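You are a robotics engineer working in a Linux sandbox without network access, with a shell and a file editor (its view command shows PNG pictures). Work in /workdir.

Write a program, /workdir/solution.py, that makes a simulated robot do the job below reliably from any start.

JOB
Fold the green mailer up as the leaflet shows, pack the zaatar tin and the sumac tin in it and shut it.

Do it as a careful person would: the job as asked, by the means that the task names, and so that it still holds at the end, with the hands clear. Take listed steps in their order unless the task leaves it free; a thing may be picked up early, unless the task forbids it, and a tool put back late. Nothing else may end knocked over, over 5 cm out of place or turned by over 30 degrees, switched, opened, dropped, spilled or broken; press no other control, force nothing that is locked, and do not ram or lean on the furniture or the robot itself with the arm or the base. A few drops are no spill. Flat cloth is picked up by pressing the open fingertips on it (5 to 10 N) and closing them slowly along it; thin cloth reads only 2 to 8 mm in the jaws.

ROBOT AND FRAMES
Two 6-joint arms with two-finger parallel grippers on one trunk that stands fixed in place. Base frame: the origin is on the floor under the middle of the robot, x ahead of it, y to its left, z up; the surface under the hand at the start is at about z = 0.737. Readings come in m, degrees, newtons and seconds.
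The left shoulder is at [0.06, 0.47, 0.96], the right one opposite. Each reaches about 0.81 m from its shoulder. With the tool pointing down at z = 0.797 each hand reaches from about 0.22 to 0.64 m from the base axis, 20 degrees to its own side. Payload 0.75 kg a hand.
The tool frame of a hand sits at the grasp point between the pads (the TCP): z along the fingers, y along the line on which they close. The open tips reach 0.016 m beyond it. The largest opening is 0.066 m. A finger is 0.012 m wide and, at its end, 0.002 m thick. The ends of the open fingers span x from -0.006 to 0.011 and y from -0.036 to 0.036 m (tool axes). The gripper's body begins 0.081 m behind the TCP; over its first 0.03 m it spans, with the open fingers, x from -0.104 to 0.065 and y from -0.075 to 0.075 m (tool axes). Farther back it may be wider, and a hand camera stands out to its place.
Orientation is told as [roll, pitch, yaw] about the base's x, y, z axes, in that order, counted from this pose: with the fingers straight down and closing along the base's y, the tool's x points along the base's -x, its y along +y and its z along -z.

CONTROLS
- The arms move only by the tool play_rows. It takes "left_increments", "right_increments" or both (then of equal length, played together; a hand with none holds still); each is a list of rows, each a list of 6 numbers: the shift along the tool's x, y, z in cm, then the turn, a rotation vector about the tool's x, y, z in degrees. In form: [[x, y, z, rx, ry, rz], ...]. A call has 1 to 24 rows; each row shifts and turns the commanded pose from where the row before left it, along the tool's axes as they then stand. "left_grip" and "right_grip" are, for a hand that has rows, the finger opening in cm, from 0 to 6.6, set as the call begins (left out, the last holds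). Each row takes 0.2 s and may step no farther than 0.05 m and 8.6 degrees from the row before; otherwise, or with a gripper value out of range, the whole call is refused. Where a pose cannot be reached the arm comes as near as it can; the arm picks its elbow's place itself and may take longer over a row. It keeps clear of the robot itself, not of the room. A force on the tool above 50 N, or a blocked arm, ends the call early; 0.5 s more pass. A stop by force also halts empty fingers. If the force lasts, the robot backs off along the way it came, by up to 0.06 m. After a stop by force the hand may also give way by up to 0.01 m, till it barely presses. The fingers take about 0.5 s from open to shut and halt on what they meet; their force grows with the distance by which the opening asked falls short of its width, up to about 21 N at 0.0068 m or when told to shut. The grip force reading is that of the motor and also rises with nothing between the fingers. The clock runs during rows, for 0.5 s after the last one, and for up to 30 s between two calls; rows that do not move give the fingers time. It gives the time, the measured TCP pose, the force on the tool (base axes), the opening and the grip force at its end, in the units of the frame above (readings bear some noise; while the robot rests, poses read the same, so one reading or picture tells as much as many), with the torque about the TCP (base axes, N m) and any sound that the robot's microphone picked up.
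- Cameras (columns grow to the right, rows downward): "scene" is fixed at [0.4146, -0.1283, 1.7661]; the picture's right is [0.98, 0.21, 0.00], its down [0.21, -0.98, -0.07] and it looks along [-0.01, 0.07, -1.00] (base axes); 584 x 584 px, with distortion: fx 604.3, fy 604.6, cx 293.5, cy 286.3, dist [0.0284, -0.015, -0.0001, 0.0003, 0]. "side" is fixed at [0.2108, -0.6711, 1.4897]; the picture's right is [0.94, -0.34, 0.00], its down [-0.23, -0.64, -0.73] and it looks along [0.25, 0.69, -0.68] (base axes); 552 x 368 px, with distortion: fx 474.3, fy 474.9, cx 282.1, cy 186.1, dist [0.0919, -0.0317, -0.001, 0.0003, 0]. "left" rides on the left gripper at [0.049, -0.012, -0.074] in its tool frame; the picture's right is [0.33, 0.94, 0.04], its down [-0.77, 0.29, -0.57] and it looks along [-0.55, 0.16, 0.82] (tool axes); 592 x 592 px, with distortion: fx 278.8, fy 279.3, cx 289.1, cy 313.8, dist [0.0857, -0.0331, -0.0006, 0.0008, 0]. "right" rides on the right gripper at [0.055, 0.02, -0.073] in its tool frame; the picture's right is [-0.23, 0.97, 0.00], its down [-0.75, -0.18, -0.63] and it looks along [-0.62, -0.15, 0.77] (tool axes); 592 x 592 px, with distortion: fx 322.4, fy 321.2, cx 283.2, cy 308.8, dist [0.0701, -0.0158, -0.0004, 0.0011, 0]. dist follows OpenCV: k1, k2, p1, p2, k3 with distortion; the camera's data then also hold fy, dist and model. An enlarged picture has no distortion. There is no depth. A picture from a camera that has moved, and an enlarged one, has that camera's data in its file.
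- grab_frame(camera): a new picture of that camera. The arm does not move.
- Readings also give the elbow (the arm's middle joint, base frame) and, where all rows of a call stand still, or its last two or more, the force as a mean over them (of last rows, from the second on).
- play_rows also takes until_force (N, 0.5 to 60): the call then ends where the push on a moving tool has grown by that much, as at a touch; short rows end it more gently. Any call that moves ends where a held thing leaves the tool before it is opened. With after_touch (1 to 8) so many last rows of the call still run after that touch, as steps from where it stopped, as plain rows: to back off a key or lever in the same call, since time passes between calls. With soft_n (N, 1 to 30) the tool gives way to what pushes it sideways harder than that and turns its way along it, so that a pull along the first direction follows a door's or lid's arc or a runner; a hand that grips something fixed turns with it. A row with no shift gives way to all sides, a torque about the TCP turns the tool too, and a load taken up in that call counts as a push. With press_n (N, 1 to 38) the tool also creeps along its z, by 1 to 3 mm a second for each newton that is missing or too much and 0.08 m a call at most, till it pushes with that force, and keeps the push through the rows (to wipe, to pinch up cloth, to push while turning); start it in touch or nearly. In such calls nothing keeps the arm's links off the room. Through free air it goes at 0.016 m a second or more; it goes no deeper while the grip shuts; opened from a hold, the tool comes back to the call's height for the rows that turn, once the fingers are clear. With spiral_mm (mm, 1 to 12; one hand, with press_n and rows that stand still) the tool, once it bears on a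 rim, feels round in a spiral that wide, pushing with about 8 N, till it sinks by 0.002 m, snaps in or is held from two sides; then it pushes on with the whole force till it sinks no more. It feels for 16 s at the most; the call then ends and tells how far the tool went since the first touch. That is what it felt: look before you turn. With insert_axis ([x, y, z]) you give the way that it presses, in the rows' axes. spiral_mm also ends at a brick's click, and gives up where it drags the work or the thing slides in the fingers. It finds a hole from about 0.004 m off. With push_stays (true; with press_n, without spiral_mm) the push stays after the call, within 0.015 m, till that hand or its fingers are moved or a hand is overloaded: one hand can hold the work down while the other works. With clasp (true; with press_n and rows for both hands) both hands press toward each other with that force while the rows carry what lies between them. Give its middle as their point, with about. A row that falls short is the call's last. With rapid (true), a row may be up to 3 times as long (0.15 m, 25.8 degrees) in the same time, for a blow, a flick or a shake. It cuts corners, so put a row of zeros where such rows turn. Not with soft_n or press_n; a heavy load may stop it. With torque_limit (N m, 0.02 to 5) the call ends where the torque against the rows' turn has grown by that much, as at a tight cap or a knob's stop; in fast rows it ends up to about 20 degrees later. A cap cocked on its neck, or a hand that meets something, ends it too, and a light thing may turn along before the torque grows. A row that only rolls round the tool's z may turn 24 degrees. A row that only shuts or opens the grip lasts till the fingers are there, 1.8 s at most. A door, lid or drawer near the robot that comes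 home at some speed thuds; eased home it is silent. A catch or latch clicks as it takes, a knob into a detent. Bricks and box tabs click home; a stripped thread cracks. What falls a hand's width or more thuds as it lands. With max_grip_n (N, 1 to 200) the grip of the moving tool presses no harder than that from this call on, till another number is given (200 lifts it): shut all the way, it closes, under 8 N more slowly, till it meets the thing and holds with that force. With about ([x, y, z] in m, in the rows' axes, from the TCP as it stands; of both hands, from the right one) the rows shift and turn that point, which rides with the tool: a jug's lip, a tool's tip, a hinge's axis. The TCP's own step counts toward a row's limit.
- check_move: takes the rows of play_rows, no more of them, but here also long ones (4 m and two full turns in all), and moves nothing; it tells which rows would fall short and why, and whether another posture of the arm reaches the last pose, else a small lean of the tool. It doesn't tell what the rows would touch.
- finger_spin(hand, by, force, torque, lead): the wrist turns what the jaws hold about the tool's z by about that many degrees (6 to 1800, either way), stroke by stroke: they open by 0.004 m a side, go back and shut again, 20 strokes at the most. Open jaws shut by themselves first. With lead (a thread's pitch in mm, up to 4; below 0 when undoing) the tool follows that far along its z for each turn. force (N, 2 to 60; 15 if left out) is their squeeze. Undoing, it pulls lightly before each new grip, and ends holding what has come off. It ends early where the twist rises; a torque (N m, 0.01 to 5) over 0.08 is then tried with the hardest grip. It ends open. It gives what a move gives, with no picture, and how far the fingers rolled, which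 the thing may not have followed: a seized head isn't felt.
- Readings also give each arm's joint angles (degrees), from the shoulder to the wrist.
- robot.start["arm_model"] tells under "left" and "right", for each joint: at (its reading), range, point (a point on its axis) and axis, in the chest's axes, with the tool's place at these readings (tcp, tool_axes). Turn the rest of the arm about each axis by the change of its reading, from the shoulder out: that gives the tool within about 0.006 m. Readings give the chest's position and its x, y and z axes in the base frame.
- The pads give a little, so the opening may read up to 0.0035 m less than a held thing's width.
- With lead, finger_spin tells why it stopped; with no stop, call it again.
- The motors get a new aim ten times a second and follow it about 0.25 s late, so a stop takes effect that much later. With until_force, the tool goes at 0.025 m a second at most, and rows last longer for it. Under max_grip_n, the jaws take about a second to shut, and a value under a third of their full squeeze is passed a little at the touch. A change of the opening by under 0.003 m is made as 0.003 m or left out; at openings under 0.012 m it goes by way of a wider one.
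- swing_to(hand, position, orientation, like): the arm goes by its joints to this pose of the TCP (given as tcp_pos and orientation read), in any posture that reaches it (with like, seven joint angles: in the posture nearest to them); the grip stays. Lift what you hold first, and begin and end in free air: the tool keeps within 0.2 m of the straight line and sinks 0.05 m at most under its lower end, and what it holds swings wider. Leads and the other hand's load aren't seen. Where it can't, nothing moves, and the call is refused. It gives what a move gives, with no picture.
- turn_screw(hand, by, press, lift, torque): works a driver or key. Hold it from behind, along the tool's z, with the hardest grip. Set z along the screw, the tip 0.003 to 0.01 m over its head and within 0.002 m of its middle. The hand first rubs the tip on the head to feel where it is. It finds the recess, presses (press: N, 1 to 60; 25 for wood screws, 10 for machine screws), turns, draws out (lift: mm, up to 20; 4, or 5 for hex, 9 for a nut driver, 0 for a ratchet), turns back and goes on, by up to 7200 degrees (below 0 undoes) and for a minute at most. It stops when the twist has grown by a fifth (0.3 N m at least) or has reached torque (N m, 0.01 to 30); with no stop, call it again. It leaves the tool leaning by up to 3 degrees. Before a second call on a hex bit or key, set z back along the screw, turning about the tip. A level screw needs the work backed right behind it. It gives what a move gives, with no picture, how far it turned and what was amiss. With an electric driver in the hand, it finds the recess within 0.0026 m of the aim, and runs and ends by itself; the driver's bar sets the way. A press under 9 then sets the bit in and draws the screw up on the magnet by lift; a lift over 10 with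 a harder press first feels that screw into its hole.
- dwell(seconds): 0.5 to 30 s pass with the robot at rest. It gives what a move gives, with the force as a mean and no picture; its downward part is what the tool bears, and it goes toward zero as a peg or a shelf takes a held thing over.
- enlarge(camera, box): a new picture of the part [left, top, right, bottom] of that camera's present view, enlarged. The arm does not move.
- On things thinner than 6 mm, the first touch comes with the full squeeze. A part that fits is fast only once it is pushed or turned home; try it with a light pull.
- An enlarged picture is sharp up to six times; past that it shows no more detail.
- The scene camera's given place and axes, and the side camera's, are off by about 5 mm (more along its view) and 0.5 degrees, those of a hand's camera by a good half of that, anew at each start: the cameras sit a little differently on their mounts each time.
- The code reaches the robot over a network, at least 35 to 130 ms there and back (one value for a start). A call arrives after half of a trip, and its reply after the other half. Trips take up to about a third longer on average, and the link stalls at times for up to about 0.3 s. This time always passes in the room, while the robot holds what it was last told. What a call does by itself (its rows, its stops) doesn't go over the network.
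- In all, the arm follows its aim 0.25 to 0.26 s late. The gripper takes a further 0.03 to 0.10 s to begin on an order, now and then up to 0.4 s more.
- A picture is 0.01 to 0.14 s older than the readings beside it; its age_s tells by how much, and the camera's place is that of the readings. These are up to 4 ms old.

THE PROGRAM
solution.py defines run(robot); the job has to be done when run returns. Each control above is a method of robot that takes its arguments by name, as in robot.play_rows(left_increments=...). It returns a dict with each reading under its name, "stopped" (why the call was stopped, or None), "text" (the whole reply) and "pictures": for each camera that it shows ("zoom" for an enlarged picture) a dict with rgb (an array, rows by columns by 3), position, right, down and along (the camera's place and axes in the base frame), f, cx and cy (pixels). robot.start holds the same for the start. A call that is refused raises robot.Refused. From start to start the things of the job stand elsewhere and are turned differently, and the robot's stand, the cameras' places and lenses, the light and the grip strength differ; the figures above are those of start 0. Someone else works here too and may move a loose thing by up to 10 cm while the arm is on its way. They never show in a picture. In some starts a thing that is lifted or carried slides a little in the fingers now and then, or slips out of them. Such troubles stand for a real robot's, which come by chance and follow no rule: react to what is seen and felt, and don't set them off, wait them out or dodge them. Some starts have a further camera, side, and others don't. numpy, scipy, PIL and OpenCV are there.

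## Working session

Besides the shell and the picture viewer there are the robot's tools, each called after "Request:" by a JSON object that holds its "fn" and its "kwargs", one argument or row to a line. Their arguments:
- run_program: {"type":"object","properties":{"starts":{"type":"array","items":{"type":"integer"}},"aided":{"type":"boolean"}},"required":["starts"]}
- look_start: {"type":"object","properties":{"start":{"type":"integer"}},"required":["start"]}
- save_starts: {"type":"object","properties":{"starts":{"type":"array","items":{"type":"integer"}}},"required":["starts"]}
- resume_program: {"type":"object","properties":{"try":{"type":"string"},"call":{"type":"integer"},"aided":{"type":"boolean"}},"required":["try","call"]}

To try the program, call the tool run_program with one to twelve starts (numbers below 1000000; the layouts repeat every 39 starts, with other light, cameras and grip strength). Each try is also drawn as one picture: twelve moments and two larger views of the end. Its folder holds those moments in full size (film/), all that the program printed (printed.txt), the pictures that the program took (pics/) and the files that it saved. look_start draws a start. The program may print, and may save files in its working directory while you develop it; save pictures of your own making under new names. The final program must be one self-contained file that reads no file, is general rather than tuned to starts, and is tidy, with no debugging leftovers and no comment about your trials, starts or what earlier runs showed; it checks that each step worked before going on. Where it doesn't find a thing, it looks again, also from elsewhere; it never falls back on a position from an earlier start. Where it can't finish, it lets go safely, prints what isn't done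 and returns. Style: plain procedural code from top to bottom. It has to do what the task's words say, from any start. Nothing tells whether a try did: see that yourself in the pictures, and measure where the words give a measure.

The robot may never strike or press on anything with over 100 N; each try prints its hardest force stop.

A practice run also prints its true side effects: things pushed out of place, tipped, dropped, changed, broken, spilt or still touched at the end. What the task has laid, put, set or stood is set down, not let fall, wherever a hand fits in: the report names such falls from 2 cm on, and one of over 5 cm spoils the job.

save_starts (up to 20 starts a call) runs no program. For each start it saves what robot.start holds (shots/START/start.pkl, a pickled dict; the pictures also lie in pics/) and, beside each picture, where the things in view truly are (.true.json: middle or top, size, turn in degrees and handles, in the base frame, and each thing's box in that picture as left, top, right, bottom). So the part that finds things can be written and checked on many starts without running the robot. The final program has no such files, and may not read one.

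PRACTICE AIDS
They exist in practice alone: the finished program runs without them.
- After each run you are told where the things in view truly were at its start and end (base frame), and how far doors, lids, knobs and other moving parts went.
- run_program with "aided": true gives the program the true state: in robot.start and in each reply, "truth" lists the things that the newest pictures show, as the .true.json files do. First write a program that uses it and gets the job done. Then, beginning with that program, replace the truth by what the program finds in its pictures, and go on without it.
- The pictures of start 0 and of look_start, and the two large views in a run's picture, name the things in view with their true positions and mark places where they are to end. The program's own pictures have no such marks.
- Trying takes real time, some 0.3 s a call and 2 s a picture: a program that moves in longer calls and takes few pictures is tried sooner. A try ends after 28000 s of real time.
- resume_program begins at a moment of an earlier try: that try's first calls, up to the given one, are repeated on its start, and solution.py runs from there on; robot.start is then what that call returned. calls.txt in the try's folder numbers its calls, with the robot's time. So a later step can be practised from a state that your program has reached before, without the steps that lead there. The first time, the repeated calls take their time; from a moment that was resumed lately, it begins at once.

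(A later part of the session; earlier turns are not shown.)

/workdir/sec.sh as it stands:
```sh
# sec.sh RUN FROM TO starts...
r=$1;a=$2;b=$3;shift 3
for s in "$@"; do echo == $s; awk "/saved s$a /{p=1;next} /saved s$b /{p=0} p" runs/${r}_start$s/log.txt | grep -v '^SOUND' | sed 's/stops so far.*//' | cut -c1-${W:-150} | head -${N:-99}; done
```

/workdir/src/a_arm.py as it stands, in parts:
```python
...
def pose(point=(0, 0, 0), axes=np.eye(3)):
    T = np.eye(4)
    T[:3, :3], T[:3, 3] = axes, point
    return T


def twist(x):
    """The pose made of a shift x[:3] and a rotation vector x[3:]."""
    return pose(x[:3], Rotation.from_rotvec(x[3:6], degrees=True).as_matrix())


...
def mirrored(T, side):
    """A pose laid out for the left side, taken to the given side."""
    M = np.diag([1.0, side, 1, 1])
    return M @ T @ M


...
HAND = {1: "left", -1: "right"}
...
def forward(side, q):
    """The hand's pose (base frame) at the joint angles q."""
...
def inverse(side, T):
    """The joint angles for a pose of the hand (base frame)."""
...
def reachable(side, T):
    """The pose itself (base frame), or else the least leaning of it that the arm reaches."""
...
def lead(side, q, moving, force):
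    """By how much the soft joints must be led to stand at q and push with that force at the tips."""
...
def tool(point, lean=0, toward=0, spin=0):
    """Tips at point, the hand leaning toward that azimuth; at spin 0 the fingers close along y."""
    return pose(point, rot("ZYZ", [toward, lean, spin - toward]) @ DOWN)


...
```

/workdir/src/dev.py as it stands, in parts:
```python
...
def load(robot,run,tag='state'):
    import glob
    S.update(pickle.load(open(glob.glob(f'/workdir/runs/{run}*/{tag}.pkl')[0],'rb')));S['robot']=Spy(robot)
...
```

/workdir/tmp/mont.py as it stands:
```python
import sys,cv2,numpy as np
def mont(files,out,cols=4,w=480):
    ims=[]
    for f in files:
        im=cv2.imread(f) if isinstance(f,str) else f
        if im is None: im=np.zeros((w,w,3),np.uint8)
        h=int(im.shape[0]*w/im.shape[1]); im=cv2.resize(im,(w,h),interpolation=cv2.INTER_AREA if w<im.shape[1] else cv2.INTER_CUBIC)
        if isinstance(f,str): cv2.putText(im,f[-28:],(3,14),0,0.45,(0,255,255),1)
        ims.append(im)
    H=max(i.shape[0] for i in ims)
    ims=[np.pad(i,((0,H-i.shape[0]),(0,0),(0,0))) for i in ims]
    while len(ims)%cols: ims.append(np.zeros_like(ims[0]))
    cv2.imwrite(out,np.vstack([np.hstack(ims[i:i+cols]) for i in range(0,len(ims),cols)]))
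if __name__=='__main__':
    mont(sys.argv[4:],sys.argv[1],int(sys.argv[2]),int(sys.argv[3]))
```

```bash
cd /workdir && grep -E "^(tin|at|\('grip|\('over|\('down)" runs/076_start5/log.txt runs/076_start19/log.txt | cut -c10-90; cat > tmp/t11.py <<'EOF'
exec(open('src/dry.py').read())
np.set_printoptions(precision=2)
AL=[]
for s in (0,2,5,13,17,19,22,27,33):
    s1,s2=(pickle.load(open(f'runs/076_start{s}/s{k}.pkl','rb')) for k in(1,2))
    for side in HAND:
        V=[v for v in s2['views'] if v['side']==side];R=[];D=[];G=[]
        for v,(lean, toward, spin) in zip(V,((15, 120, -58), (35, 90, -100), (25, 90, -155), (5, 120, -188), (20, 180, -130),(20, -90, -90), (20, -90, 0), (5, 120, 72), (35, 90, 90), (40, 90, 0))):
            T = tool((35, 115 if toward < 0 else 50, 0), lean, toward, spin) @ pose((20, 0, -170))
            q=inverse(side,reachable(side,s1['box']@mirrored(T,side)));sag=lead(side,q,0,np.zeros(3))
            R.append(q-v['joints']);D.append(lead(side,q,v['moving'],np.zeros(3))-sag);G.append(sag)
        R,D,G=map(np.array,(R,D,G));o=[]
        for j in range(6):
            A=np.c_[D[:,j],np.ones(10)];c=np.linalg.lstsq(A,R[:,j],rcond=None)[0];o.append((*c,(R[:,j]-A@c).std()))
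        o=np.array(o);print(s,side,'fric',o[:,0]+1,'bias',o[:,1],'sd',o[:,2])
print(G.mean(0),abs(D).mean(0),np.sign(D).sum(0))
EOF
python tmp/t11.py
```

```text
start5/log.txt:tin zaatar 60 [-0.5  0.   0. ]
start5/log.txt:at Le[6,-6,19]F[-8,4,34] box[-2,4,0,-1,0]
start5/log.txt:('grip', 36.3) Le[10,-8,18]F[-7,5,22] 
start5/log.txt:tin zaatar 60 [-1.  0.  0.]
start5/log.txt:at Le[5,-6,19]F[-8,3,30] 
start5/log.txt:('grip', 0.0) Le[11,-8,18]F[-2,1,20] 
start5/log.txt:tin zaatar 60 [-0.5  0.   0. ]
start5/log.txt:at Le[5,-5,19]F[-8,6,23] 
start5/log.txt:('grip', 0.0) Le[7,-7,18]F[-5,3,20] 
start19/log.txt:tin zaatar 60 [0.5 0.5 0. ]
start19/log.txt:at Le[0,1,-1]F[1,-2,2] box[-1,3,0,-1,0]
start19/log.txt:('grip', 54.699999999999996) Le[0,0,-1]F[4,-3,0] 
start19/log.txt:('over', 54.699999999999996) Le[-2,0,1]F[-6,12,0] 
start19/log.txt:('down', 54.699999999999996) Le[-1,1,1]F[6,-12,2] box[-3,1,0,0,0]
start19/log.txt:tin sumac 60 [0. 1. 0.]
start19/log.txt:at Le[0,1,-1]F[0,-1,4] box[-2,3,0,-1,0]
start19/log.txt:('grip', 55.1) Le[1,-1,0]F[-2,2,2] 
start19/log.txt:('over', 55.1) Le[-1,-2,0]F[-4,7,2] 
start19/log.txt:('down', 55.1) Le[-1,0,0]F[6,-9,1] box[-4,5,0,-1,0]
0 1 fric [0.78 1.11 1.35 2.75 1.55 3.76] bias [ 0.07  0.09  0.22 -0.21 -0.11  0.17] sd [0.11 0.08 0.2  0.39 0.19 0.34]
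0 -1 fric [0.93 0.96 0.7  2.08 0.45 2.74] bias [ 0.1   0.    0.42  0.04 -0.28  0.11] sd [0.1  0.15 0.24 0.26 0.27 0.2 ]
2 1 fric [ 0.67  0.53 -0.02  1.68 -0.21  2.3 ] bias [ 0.03 -0.45  0.98 -0.16 -0.59 -0.03] sd [0.06 0.74 1.03 0.24 0.53 0.28]
2 -1 fric [0.8  1.01 0.94 1.9  0.9  2.28] bias [ 0.03 -0.05  0.37  0.01 -0.28  0.08] sd [0.08 0.15 0.14 0.22 0.15 0.25]
5 1 fric [0.33 1.15 1.19 2.56 1.58 0.4 ] bias [-0.07  0.03 -0.08  0.08  0.16 -0.23] sd [0.12 0.31 0.55 0.24 0.35 0.31]
5 -1 fric [0.99 0.97 0.73 1.38 1.1  2.21] bias [ 0.06 -0.04  0.29  0.01 -0.18  0.13] sd [0.09 0.15 0.23 0.2  0.2  0.21]
13 1 fric [0.51 1.   1.2  1.79 1.15 0.2 ] bias [ 0.11  0.23 -0.13 -0.03 -0.   -0.  ] sd [0.08 0.15 0.26 0.16 0.24 0.15]
13 -1 fric [0.64 0.97 1.1  2.51 1.36 2.  ] bias [ 0.06 -0.09  0.38  0.03 -0.23 -0.01] sd [0.04 0.13 0.25 0.31 0.16 0.29]
17 1 fric [0.85 0.69 0.06 2.17 0.31 3.54] bias [-0.2  -0.25  1.11 -0.09 -0.81 -0.2 ] sd [0.14 0.3  0.51 0.4  0.24 0.39]
17 -1 fric [0.38 1.21 0.92 2.15 1.03 1.55] bias [ 0.11 -0.04  0.34  0.01 -0.27  0.21] sd [0.15 0.18 0.31 0.21 0.11 0.36]
19 1 fric [0.49 1.18 1.36 1.42 2.35 1.82] bias [ 0.03  0.35 -0.37  0.01  0.13 -0.08] sd [0.12 0.5  0.95 0.24 0.47 0.26]
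19 -1 fric [0.4  1.2  1.44 2.03 1.46 2.46] bias [ 0.09 -0.07  0.36  0.08 -0.26 -0.04] sd [0.06 0.24 0.3  0.26 0.18 0.19]
22 1 fric [1.15 0.89 0.54 2.46 0.93 1.53] bias [ 0.09  0.06  0.31 -0.06 -0.24  0.04] sd [0.05 0.2  0.37 0.23 0.27 0.23]
22 -1 fric [0.66 1.18 1.32 1.78 0.97 1.83] bias [ 0.03 -0.06  0.41 -0.01 -0.28  0.01] sd [0.09 0.14 0.22 0.24 0.15 0.19]
27 1 fric [1.15 0.95 0.59 1.7  1.02 1.65] bias [ 0.03  0.07  0.22 -0.06 -0.14  0.04] sd [0.11 0.27 0.46 0.22 0.41 0.17]
27 -1 fric [0.71 0.94 1.   1.86 0.96 0.28] bias [ 0.09  0.01  0.17 -0.   -0.15  0.19] sd [0.14 0.2  0.22 0.15 0.22 0.11]
33 1 fric [0.64 1.07 1.09 2.57 1.25 3.2 ] bias [ 0.07 -0.14  0.56 -0.22 -0.37  0.02] sd [0.06 0.15 0.24 0.31 0.25 0.3 ]
33 -1 fric [1.01 0.92 0.76 1.25 0.23 0.52] bias [ 0.14 -0.02  0.22 -0.07 -0.2   0.23] sd [0.06 0.06 0.17 0.13 0.12 0.22]
[ 0.   -0.77 -0.73  0.    0.2   0.  ] [0.14 0.62 0.42 0.1  0.2  0.11] [ 0.  2.  0.  4. -4.  0.]
```

```bash
cd /workdir && cat > tmp/t11.py <<'EOF'
exec(open('src/dry.py').read())
np.set_printoptions(precision=2)
AL=[]
for s in (0,2,5,13,17,19,22,27,33):
    s1,s2=(pickle.load(open(f'runs/076_start{s}/s{k}.pkl','rb')) for k in(1,2))
    for side in HAND:
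        V=[v for v in s2['views'] if v['side']==side];C=[];L=[];Q=[];G=[]
        for v,(lean, toward, spin) in zip(V,((15, 120, -58), (35, 90, -100), (25, 90, -155), (5, 120, -188), (20, 180, -130),(20, -90, -90), (20, -90, 0), (5, 120, 72), (35, 90, 90), (40, 90, 0))):
            T = tool((35, 115 if toward < 0 else 50, 0), lean, toward, spin) @ pose((20, 0, -170))
            q=inverse(side,reachable(side,s1['box']@mirrored(T,side)));l=lead(side,q,v['moving'],np.zeros(3))
            C.append(forward(side,q+l));L.append(l);Q.append(v['joints']);G.append(lead(side,q,0,np.zeros(3)))
        P=pose((330,380*side,960));L=np.array(L);G=np.array(G)
        def res(x): return np.array([inverse(side,P@twist(x)@np.linalg.inv(P)@c) for c in C])-L-Q
        f=least_squares(lambda x:(res(x)/[.08,.12,.18,.25,.2,.25]).ravel(),np.zeros(6))
        print(s,side,f.x.round(1),np.sqrt((res(f.x*0)**2).mean(0)),np.sqrt((res(f.x)**2).mean(0)))
        AL.append((res(f.x),L-G))
R,D=(np.vstack([a[i] for a in AL]) for i in(0,1));print(1+(R*D).sum(0)/(D*D).sum(0),R.mean(0))
EOF
python tmp/t11.py; head -4 runs/076_start2/calls.txt
```

```text
0 1 [-0.2  0.3  1.8  0.2 -0.1 -0. ] [0.13 0.14 0.36 0.5  0.26 0.51] [0.11 0.15 0.32 0.32 0.21 0.33]
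0 -1 [ 2.   0.2  1.6  0.  -0.   0.2] [0.14 0.15 0.51 0.29 0.37 0.3 ] [0.09 0.13 0.24 0.14 0.26 0.13]
2 1 [ 0.9 -1.4  0.9 -0.  -0.1 -0. ] [0.08 0.95 1.48 0.31 0.8  0.31] [0.09 0.35 0.44 0.23 0.28 0.27]
2 -1 [1.4 0.5 1.1 0.  0.  0.2] [0.09 0.15 0.4  0.24 0.31 0.3 ] [0.09 0.13 0.15 0.18 0.11 0.28]
5 1 [ 1.6  0.6 -0.3  0.1  0.  -0.3] [0.17 0.33 0.56 0.28 0.38 0.4 ] [0.14 0.16 0.31 0.26 0.16 0.3 ]
5 -1 [1.  0.3 0.9 0.  0.  0.1] [0.11 0.16 0.39 0.2  0.27 0.28] [0.09 0.16 0.24 0.12 0.2  0.16]
13 1 [ 0.2 -0.4  1.  -0.1 -0.2 -0.2] [0.16 0.28 0.3  0.19 0.24 0.17] [0.1  0.18 0.13 0.19 0.18 0.17]
13 -1 [ 1.   0.3  1.1 -0.   0.   0. ] [0.09 0.16 0.46 0.35 0.31 0.31] [0.08 0.13 0.25 0.27 0.18 0.27]
17 1 [ 2.7  0.1  2.4  0.1  0.2 -0.2] [0.25 0.47 1.28 0.43 0.83 0.5 ] [0.14 0.16 0.27 0.14 0.26 0.18]
17 -1 [ 1.5  0.1  1.3  0.1 -0.1  0.1] [0.2  0.23 0.46 0.24 0.3  0.42] [0.18 0.23 0.31 0.2  0.14 0.39]
19 1 [ 0.4  0.8  0.8  0.1  0.1 -0.3] [0.14 0.61 1.02 0.24 0.53 0.28] [0.14 0.2  0.36 0.15 0.16 0.25]
19 -1 [ 1.2 -0.1  1.4 -0.1 -0.   0. ] [0.14 0.28 0.5  0.3  0.34 0.25] [0.11 0.28 0.36 0.18 0.2  0.2 ]
22 1 [ 0.9 -0.2  1.4  0.1 -0.  -0.3] [0.11 0.23 0.5  0.29 0.36 0.24] [0.07 0.22 0.45 0.23 0.27 0.23]
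22 -1 [ 1.3  0.6  1.1  0.1 -0.   0.1] [0.1  0.19 0.48 0.25 0.32 0.21] [0.11 0.19 0.28 0.21 0.16 0.23]
27 1 [ 1.  -0.   1.1  0.  -0.1 -0.2] [0.12 0.28 0.52 0.24 0.44 0.19] [0.12 0.27 0.48 0.22 0.41 0.21]
27 -1 [ 1.6 -0.   0.7  0.1 -0.1  0.2] [0.17 0.21 0.28 0.17 0.26 0.24] [0.13 0.19 0.23 0.16 0.2  0.13]
33 1 [ 1.5 -0.3  1.9  0.2 -0.1 -0.3] [0.11 0.21 0.62 0.44 0.46 0.39] [0.08 0.19 0.3  0.27 0.24 0.26]
33 -1 [ 0.9 -0.   0.5  0.1 -0.  -0.1] [0.15 0.08 0.29 0.15 0.23 0.32] [0.07 0.08 0.18 0.13 0.19 0.29]
[0.73 1.03 1.02 1.29 1.11 0.84] [ 0.   -0.    0.07  0.01 -0.    0.03]
1 1.6 s swing_to
2 3.4 s swing_to
3 3.5 s check_move
4 4.5 s play_rows
```

```bash
cd /workdir && grep -B2 -A2 "^STOP" runs/076_start{2,27,5,19}/log.txt | cut -c10-330; grep -h "^STOP" runs/076_start{0,13,33}/log.txt | cut -c1-400
```

```text
start2/log.txt-(32, 33) Re[-1,-1,-4]F[-2,-2,2]  bearL=96 outerR=88 topR=86 innerR=70
start2/log.txt-(24, 24) Re[-1,1,-2]F[5,8,-3] box[-2,-3,-1,0,0] fearL=90 topR=88 innerR=76
start2/log.txt:STOP Le[-4,3,-1]F[0,-1,3] Re[-1,-5,-1]F[-2,-1,0] box[-2,-2,-1,0,0] fearL=91 bearL=97 outerR=90 topR=70 innerR=109 stopped in row 2 (right hand): the held thing left the tool; the commanded pose is now the measured one
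start2/log.txt-(16, 16) Re[-1,0,1]F[1,1,-5] 
start2/log.txt-('shut', 8.8) Re[-1,1,0]F[5,8,-4] box[-2,-2,0,1,0] fearL=92 innerR=110

start27/log.txt-(40, 40) Re[0,-4,-2]F[-5,-6,3]  outerR=85 topR=72 innerR=56
start27/log.txt-(40, 40) Re[-2,-3,-2]F[-1,-1,3]  outerR=87 topR=81 innerR=62
start27/log.txt:STOP Le[-4,3,-2]F[0,0,3] Re[-1,-4,-8]F[0,-2,0]  front=89 outerR=88 topR=88 innerR=63 stopped in row 3 (right hand): the held thing left the tool; the commanded pose is now the measured one
start27/log.txt-(32, 31) Re[0,0,3]F[-3,-3,5]  fearL=94 bearL=98 outerR=90
start27/log.txt:STOP Le[-4,2,-2]F[0,0,3] Re[2,-3,2]F[-2,-2,3] box[-1,3,1,1,0] fearL=96 bearL=99 topR=92 innerR=69 fearR=90 stopped in row 2 (right hand): the held thing left the tool; the commanded pose is now the measured one
start27/log.txt-(24, 23) Re[2,1,5]F[-1,-1,11]  front=91 fearL=98 bearL=102
start27/log.txt-(16, 20) Re[2,4,6]F[6,7,-4]  outerR=89 topR=86 innerR=79

start5/log.txt-(40, 40) Le[-2,3,-4]F[-4,9,3]  outerL=86 topL=70 innerL=58
start5/log.txt-(40, 40) Le[-3,2,-5]F[0,1,3]  topL=81 innerL=62
start5/log.txt:STOP Le[-2,4,-15]F[2,-4,1] Re[0,-3,0]F[-2,-2,4] box[-1,3,0,0,0] outerL=88 topL=88 innerL=67 fearL=89 stopped in row 4 (left hand): the held thing left the tool; the commanded pose is now the measured one
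start5/log.txt-(32, 32) Le[-3,0,-3]F[-2,3,0] 
start5/log.txt-(24, 23) Le[-1,-1,1]F[5,-9,-6] box[0,3,1,-1,0] topL=90 innerL=73

start19/log.txt-low Le[6,4,0]F[-3,0,8] Re[-1,-2,0]F[0,-2,3] box[1,3,0,-1,0] lid=65 tuck=119
start19/log.txt-in Le[5,4,-1]F[-6,7,6] Re[-1,-2,0]F[6,2,2] 
start19/log.txt:STOP Le[-4,3,-1]F[2,-4,2] Re[-2,-3,-2]F[-7,-3,1] box[-1,3,0,0,0] lid=74 tuck=101 stopped in row 10 (left hand): the held thing left the tool; the commanded pose is now the measured one
start19/log.txt-home Le[2,3,-4]F[1,-4,9] box[-2,5,0,-1,0] lid=91 tuck=88 wingL=89 wingR=89
start19/log.txt-L43 lid=90 tuck=90 topR=90/94 innerR=90/85 ERR[-0.4  5.   0.1]t0 1050
STOP Le[-5,1,-2]F[-2,1,3] Re[-13,-4,-4]F[-1,0,0] box[-1,-2,1,-1,0] front=89 bearL=96 outerR=76 topR=72 innerR=45 fearR=88 stops so far: 1, the hardest at 56 N stopped in row 2 (right hand): the force on the tool passed its limit at 56 N (the readings are from after the stop); the commanded pose is now the measured one
STOP Le[-5,8,-10]F[-2,3,2] Re[9,-2,3]F[4,2,-1] box[3,4,-1,1,0] front=88 back=32 fearL=83 stops so far: 1, the hardest at 78 N stopped in row 3 (right hand): the force on the tool passed its limit at 78 N (the readings are from after the stop); the commanded pose is now the measured one
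STOP Le[15,-9,4]F[3,-3,-2] Re[3,-1,1]F[0,-1,1] box[3,-3,-2,-1,0] back=10 bearR=-0 stops so far: 1, the hardest at 50 N stopped in row 4 (left hand): the force on the tool passed its limit at 50 N (the readings are from after the stop); the commanded pose is now the measured one
```

```bash
cd /workdir && for s in 2 27 5 19 0; do echo == $s; sh sec.sh 076 7 11 $s | grep -E "^(\('in|top|bent|laid|12|24|34|42|level|pressed|up)" | sed 's/box[^ ]* //; s/[fb]ear[^ ]* *//g; s/wing[^ ]* *//g' | cut -c1-72 | tr '\n' '|'; echo; done
```

```text
== 2
('in', 5, 0, 1) |top Re[2,3,1]F[-4,-11,6]  topR=16 innerR=46|bent Re[7,-1,8]F[-7,-11,17] back=58 lid=0 outerR=89 topR=3 innerR=84|pressed Le[-1,3,-1]F[11,-5,10]  back=89 |laid Re[-2,4,3]F[-4,-3,4] outerR=90 topR=11 innerR=61 |12 Re[-8,5,-2]F[-5,-5,17] topR=20 innerR=81|24 Re[-8,2,-6]F[0,-2,23]  outerR=84 topR=87 innerR=30 |34 Re[-9,0,-5]F[-2,-3,39]  topR=92 innerR=16 |42 Re[-9,-1,-4]F[6,7,43]  |level Re[-1,0,-2]F[-2,-6,2] outerR=74 topR=66 innerR=51|up Re[3,5,9]F[0,0,-6] front=90 outerL=1 innerR=99|pressed Re[-3,1,-3]F[0,-1,11] box[-6,-3,-1,0,0]|('in', 5, -14, 2) |top Le[-8,-17,7]F[-6,6,2] |('in', 5, -14, 2) front=89 outerL=0|top Le[-8,-17,5]F[-6,7,1] |('in', 5, -14, 2) box[-1,-1,-1,0,0]|top Le[-8,-16,5]F[-6,7,1] |('in', 5, -14, 2) box[-1,-2,-1,0,0]|top Le[-10,-16,5]F[-6,8,0] |('in', 5, -14, 2) box[-2,-2,-1,0,0]|top Le[-9,-16,5]F[-5,7,0] |('in', 5, -14, 2)  front=88|top Le[-10,-17,6]F[-6,6,1] |('in', 5, -1, 2) box[-1,-2,-1,0,0]|top Le[-8,-16,6]F[-6,7,0] |('in', 5, -1, 2) box[-2,-2,-1,0,0]|top Le[-9,-17,5]F[-6,6,1] innerL=9|('in', 5, -1, 2) innerL=6|top Le[1,-7,5]F[-3,9,3]  outerL=1 topL=15 innerL=53|bent Le[0,-3,7]F[-4,6,3] outerL=87 innerL=73 |laid Le[-1,-5,9]F[-5,6,4]  outerL=90 topL=9 innerL=50|12 Le[-15,-7,-2]F[-4,4,9]  topL=15 innerL=85|24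 Le[-15,-6,-1]F[-4,3,23]  topL=31 innerL=70|34 Le[-15,-1,-5]F[-4,4,32]  outerL=82 topL=89 innerL=22|42 Le[-15,-1,-4]F[4,-6,40]  |level Le[-1,-2,5]F[-5,9,2] outerL=71 topL=58 innerL=50 |
== 27
('in', 11, 8, 2)  |top Re[-7,12,1]F[-6,-5,2]  topR=1 innerR=1|('in', 7, -2, 2) topR=-0 innerR=0|top Re[2,-3,2]F[-4,-12,6]  topR=22 innerR=31|bent Re[0,-2,6]F[-8,-12,15]  back=58 outerR=92 topR=13 innerR=72 |pressed Le[-3,4,-2]F[1,1,20]  front=90|laid Re[0,3,3]F[-4,-3,5] outerR=90 topR=18 innerR=52 |12 Re[-9,4,-3]F[-4,-4,14]  topR=34 innerR=67|24 Re[-9,-2,-6]F[-1,-2,22]  outerR=83 topR=88 innerR=25 |34 Re[-9,-4,-5]F[0,-1,36]  topR=90 innerR=20 |42 Re[-9,-4,-4]F[8,5,42]  |level Re[-1,-2,1]F[-3,-5,3] front=90 outerR=81 topR=66 innerR=44|up Re[5,4,7]F[0,1,-4] innerR=99|pressed Re[-1,1,-1]F[4,3,13]  topR=82 innerR=98|('in', 5, -15, 2) front=90 lid=-0 |top Le[-9,-18,8]F[-5,7,1] |('in', 5, -16, 2) box[0,5,1,2,0]|top Le[-10,-19,8]F[-4,7,1] |('in', 5, -16, 2) box[0,4,1,2,0]|top Le[-8,-18,8]F[-5,7,1] |('in', 5, -16, 2) box[0,4,1,1,0]|top Le[-8,-18,7]F[-4,6,2] |('in', 5, -16, 2) box[1,4,1,1,0]|top Le[-9,-18,7]F[-5,7,2] |('in', 5, -14, 2) box[0,3,1,1,0]|top Le[-8,-18,7]F[-6,6,1] |('in', 5, -2, 2) front=89|top Le[-8,-17,6]F[-4,7,1]  innerL=5|('in', 5, -2, 2)  topL=-2 innerL=3|top Le[2,-9,6]F[-3,8,4]  topL=14 innerL=56|bent Le[1,-5,6]F[-3,5,4]  outerL=87 innerL=74 |laid Le[2,-5,9]F[-4,5,5] outerL=90 topL=8 innerL=49|12 Le[-10,-8,-2]F[-4,4,9]  topL=15 innerL=85|24 Le[-11,-8,-3]F[-1,1,19]  outerL=88 topL=58 innerL=60|34 Le[-11,-2,-5]F[2,0,29]  outerL=83 topL=91 innerL=18 |42 Le[-11,-2,-4]F[11,-14,35] |level Le[1,-4,5]F[-5,8,3]  outerL=71 topL=59 innerL=44 |
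== 5
('in', 5, -1, 1)  |top Re[2,1,2]F[-4,-10,7]  topR=18 innerR=42|bent Re[1,0,8]F[-8,-11,16] back=57 outerR=92 topR=10 innerR=72 |pressed Le[-2,4,-3]F[5,-2,24]  front=91 back=91|laid Re[1,2,4]F[-3,-3,5] outerR=90 topR=14 innerR=52 |12 Re[-8,4,-3]F[-4,-4,15]  topR=29 innerR=73|24 Re[-9,-1,-7]F[0,-2,22]  outerR=84 topR=89 innerR=24|34 Re[-9,-3,-6]F[-1,-2,36]  topR=92 innerR=18|42 Re[-9,-3,-4]F[7,3,44]  innerR=17 |level Re[-1,-1,-1]F[-4,-5,2]  outerR=77 topR=66 innerR=48 |up Re[2,-1,2]F[1,1,-5]  innerR=99|pressed Re[-1,-3,-2]F[1,0,20]  topR=87 innerR=93|('in', 5, 0, 1) front=89 back=90 lid=0 topR=86|top Le[-11,-13,0]F[-5,6,2] |('in', 5, -1, 2) box[0,2,0,0,0]|top Le[-11,-13,-1]F[-6,7,2] outerL=1|('in', 5, 0, 2) outerL=-0|top Le[1,0,1]F[-3,12,7] topL=18 innerL=39|bent Le[0,1,-2]F[-4,9,3]  outerL=90 topL=21 innerL=74 |laid Le[-1,-3,4]F[-4,4,5] topL=15 innerL=52|12 Le[-9,-4,-2]F[-2,4,15]  topL=29 innerL=72|24 Le[-10,1,-6]F[-3,4,26]  outerL=83 topL=89 innerL=24 |34 Le[-10,3,-5]F[-3,6,38]  topL=91 innerL=19|42 Le[-10,3,-4]F[4,-2,48] |level Le[-2,0,-2]F[-5,9,1] outerL=77 topL=67 innerL=48 |up Le[3,-5,12]F[1,0,-5] front=90 innerL=99|pressed Le[-4,0,-2]F[1,2,11] box[-2,4,0,0,0]|
== 19
('in', 11, 10, 2) |top Re[-10,12,0]F[-5,-5,1] box[0,-3,0,-1,0]|('in', 9, 2, 2) box[1,-1,0,-1,0]|top Re[2,-3,0]F[-4,-12,6]  front=88 topR=27 innerR=24|bent Re[-1,-4,3]F[-8,-13,12]  back=59 outerR=92 topR=23 innerR=66 |pressed Le[-1,4,-2]F[3,0,26] front=90 back=88|laid Re[-3,1,4]F[-5,-3,5] outerR=90 topR=28 innerR=40 |12 Re[-10,3,-3]F[-4,-3,13]  topR=57 innerR=46|24 Re[-11,0,-6]F[0,0,22]  outerR=88 topR=98 innerR=27 |34 Re[-11,-2,-5]F[0,0,35] |42 Re[-11,-3,-4]F[6,7,44] |level Re[-2,-1,-1]F[-5,-7,2]  front=91 outerR=85 topR=72 innerR=38 |up Re[0,-1,1]F[0,0,-5]  innerR=97|pressed Re[-3,-2,-3]F[6,5,16]  topR=95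 innerR=86|('in', 5, 1, 0) front=90 outerL=0 |top Le[0,-2,1]F[-4,13,8]  topL=12 innerL=48|bent Le[-2,0,-2]F[-2,6,3] outerL=90 topL=15 innerL=79 |laid Le[-2,-3,4]F[-4,4,5] topL=10 innerL=56|12 Le[-11,-5,-2]F[-5,6,16]  topL=18 innerL=83|24 Le[-11,-3,-1]F[-2,2,27]  topL=23 innerL=80|34 Le[-12,3,-5]F[-2,6,40]  outerL=81 topL=87 innerL=25 |42 Le[-12,3,-4]F[5,-3,46] |level Le[-2,-1,-1]F[-4,7,3] outerL=77 topL=59 innerL=53 |up Le[0,-2,2]F[1,0,-5] innerL=100|pressed Le[-2,1,-4]F[1,2,17] outerL=90 topL=88 innerL=92|
== 0
('in', 11, -3, 2) |top Re[2,0,5]F[-3,-11,6]  topR=24 innerR=33|bent Re[1,1,10]F[-9,-10,13] back=56 outerR=92 topR=14 innerR=66 |pressed Le[-4,3,-3]F[-2,4,21]  front=90 back=91 |laid Re[1,0,6]F[-6,-6,5] outerR=90 topR=17 innerR=43 |12 Re[-12,6,-2]F[-4,-4,13]  topR=28 innerR=74|24 Re[-12,-1,-7]F[0,-2,26]  outerR=81 topR=85 innerR=28 |34 Re[-12,-3,-5]F[2,1,40] |
```

```bash
cd /workdir && python - <<'EOF'
import json,glob,pickle,numpy as np
for s in range(39):
    f=glob.glob(f'shots/{s}/pics/*scene.true.json')[0];T=json.load(open(f));T=T if isinstance(T,list) else T.get('things',T)
    print(s,[(round(t['size'][0]*1000),round(t['size'][2]*1000)) for t in T if t['name'].endswith('zaatar tin')],end=' ')
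S=pickle.load(open('runs/076_start5/s12.pkl','rb'));print(S['table'],S['box'][2,3],S['offsets'],S['mount'])
EOF
ls runs/076_start5/pics | grep png | tail -22 | tr '\n' ' '; sh sec.sh 076 10 12 5 | tail -9
```

```text
0 [(52, 30)] 1 [(51, 28)] 2 [(51, 26)] 3 [(52, 27)] 4 [(50, 26)] 5 [(58, 30)] 6 [(54, 27)] 7 [(50, 29)] 8 [(53, 30)] 9 [(57, 27)] 10 [(57, 28)] 11 [(57, 27)] 12 [(57, 26)] 13 [(53, 28)] 14 [(58, 29)] 15 [(55, 26)] 16 [(57, 27)] 17 [(53, 28)] 18 [(53, 27)] 19 [(56, 28)] 20 [(55, 30)] 21 [(51, 26)] 22 [(52, 29)] 23 [(58, 29)] 24 [(53, 28)] 25 [(50, 30)] 26 [(52, 28)] 27 [(58, 29)] 28 [(54, 30)] 29 [(54, 28)] 30 [(55, 30)] 31 [(55, 27)] 32 [(51, 28)] 33 [(56, 29)] 34 [(50, 27)] 35 [(50, 30)] 36 [(57, 27)] 37 [(52, 30)] 38 [(51, 26)] 739.108769765289 739.3875629900463 {1: array([ 0.19531893,  0.32992867, -0.59077032, -0.89306139,  0.49964366,
       -2.6435889 ]), -1: array([ 1.08894928,  0.31442593, -0.32003377, -3.19734883,  0.23740517,
        0.07128079])} {1: array([-3.24036515,  1.18481305, -2.20422167, -0.13376933, -0.0392262 ,
       -0.0335287 ]), -1: array([ 4.36111479, -2.15725181,  5.77091605,  0.11763833,  0.05494319,
       -0.0193061 ])}
816_left.png 819_left.png 833_right.png 838_left.png 841_left.png 844_left.png 847_left.png 852_zoom.png 859_left.png 862_right.png 865_left.png 868_left.png 871_left.png 875_left.png 880_zoom.png 887_left.png 890_right.png 893_left.png 896_left.png 899_left.png 902_left.png 907_zoom.png (15, 9.0, 12) Le[-2,1,2]F[-1,1,13] box[0,3,0,0,0] topL=76 innerL=104
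(28, 9.4, 7) Le[-2,1,0]F[-2,6,20]  topL=80 innerL=100 heard: click, click
(38, 9.4, 2) Le[-3,1,-4]F[7,-6,23] 
up Le[3,-5,12]F[1,0,-5] box[-1,4,2,0,1] front=90 innerL=99
pressed Le[-4,0,-2]F[1,2,11] box[-2,4,0,0,0]
L33 outerL=84/90 topL=86/81 innerL=90/99 topR=90/86 ERR[-2.4  3.4 -1. ]t0 309
saved s11 t 877.1
L34 topL=90/81 topR=90/86 ERR[-2.9  3.3 -1.3]t0 321
L35 topL=90/81 innerL=90/98 topR=90/86 [5, 14, -2] 146
```

```bash
cd /workdir && python tmp/mont.py tmp/m.png 3 420 runs/076_start5/pics/{847_left,875_left,902_left}.png
```

```text
(no output)
```

View /workdir/tmp/m.png

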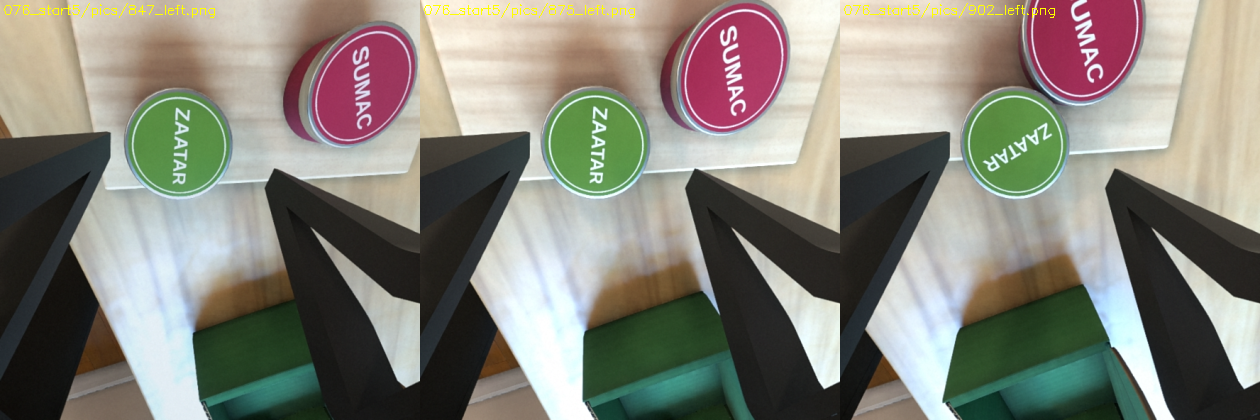

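```bash
cd /workdir; W=125 sh sec.sh 076 14 17 19 | sed 's/topR=90.94 innerR=90.85//'; head -3 runs/076_start24/log.txt; python tmp/mont.py tmp/m.png 4 320 $(ls runs/076_start19/pics/*_left.png | sort -t/ -k4 -n | tail -10 | head -4)
```

```text
== 19
L38 topR=90/94 [-5, 11, -2] 428
L39  [1, -4, 0] 1757
('pinch', 2.0, 2.0) Le[1,-2,2]F[6,-5,0] Re[0,0,2]F[8,6,0] box[0,2,0,0,0] lid=-0 wingL=-2
(46, 98) Le[0,0,1]F[2,-2,0] Re[-5,2,0]F[-5,-3,4] box[3,1,0,1,0] lid=2 wingL=45 wingR=97
fork Le[0,0,-1]F[-4,8,-1] Re[-5,1,0]F[-3,-3,8] box[2,1,1,1,1] wingL=93 wingR=99
36 Le[-1,-2,1]F[-1,3,2] Re[-7,-4,-6]F[2,3,7] box[2,-2,2,0,1] lid=38 wingR=97
open Le[-2,-1,-1]F[4,-4,0] Re[-1,-2,-2]F[-1,-1,0] box[4,-5,0,-2,0] back=91 lid=51 wingL=88 wingR=88
down Le[0,0,-2]F[2,-3,6] box[3,-5,0,-2,0] lid=69
L40 lid=57/53 wingL=88 topR=90/94 wingR=87 ERR[ 2.6 -2.  -0.9]t0 39
twisted Le[3,-2,4]F[3,-3,1] Re[-4,-1,2]F[-4,-1,2] box[24,-2,12,-1,12] lid=55 tuck=89
L41 lid=57 tuck=50/46  38
L42 tuck=50/46  ERR[0.  2.9 0.5]t0 [1, -5, -1] 1030
saved s15 t 1036.3
backed Le[-3,-1,2]F[-3,7,0] Re[-1,-2,0]F[10,6,-6] box[1,3,0,0,0] lid=53 tuck=46
bent Le[4,-1,6]F[-8,6,2] Re[-1,-3,0]F[14,4,-5] box[1,2,0,0,0] lid=49 tuck=123
low Le[6,4,0]F[-3,0,8] Re[-1,-2,0]F[0,-2,3] box[1,3,0,-1,0] lid=65 tuck=119
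in Le[5,4,-1]F[-6,7,6] Re[-1,-2,0]F[6,2,2] 
STOP Le[-4,3,-1]F[2,-4,2] Re[-2,-3,-2]F[-7,-3,1] box[-1,3,0,0,0] lid=74 tuck=101 stopped in row 10 (left hand): the held thin
home Le[2,3,-4]F[1,-4,9] box[-2,5,0,-1,0] lid=91 tuck=88 wingL=89 wingR=89
L43 lid=90 tuck=90  ERR[-0.4  5.   0.1]t0 1050
saved s16 t 1067.4
slid Re[1,-3,2]F[-5,-4,2] box[0,1,0,0,0]
board [432.6 268.2] 3 [216. 118.] 0.99
slid Le[-24,-22,-1]F[5,-7,-4] box[8,63,0,6,0]
board [436.2  58.9] -6 [214.  96.] 0.33
board [439.5 105.4] 75 [186.  99.] 0.33
board [427.2  60.2] -9 [236.  96.] 0.39
FAIL t 1119.7 the board is not to be seen put_board_back:1521 find_board:819
board [436.1  51.1] -10 [214.  97.] 0.32
board [439.8 106.4] 75 [188.  99.] 0.32
board [437.8  59.7] -7 [214.  96.] 0.38
FAIL t 1141.1 the board is not to be seen put_board_back:1521 find_board:819
board [437.3  57.5] -10 [214.  96.] 0.33
board [439.7 105.9] 75 [187.  99.] 0.34
board [426.2  60.4] -9 [236.  96.] 0.4
FAIL t 1157.6 the board is not to be seen put_board_back:1521 find_board:819
blank [339.  -22.7] 52 0.89
board [238.1 247.2] 68 [218. 114.] 0.78
FAIL t 14.0 the left arm does not reach make_room:915 clear_board:869 from_shoulder:767
```

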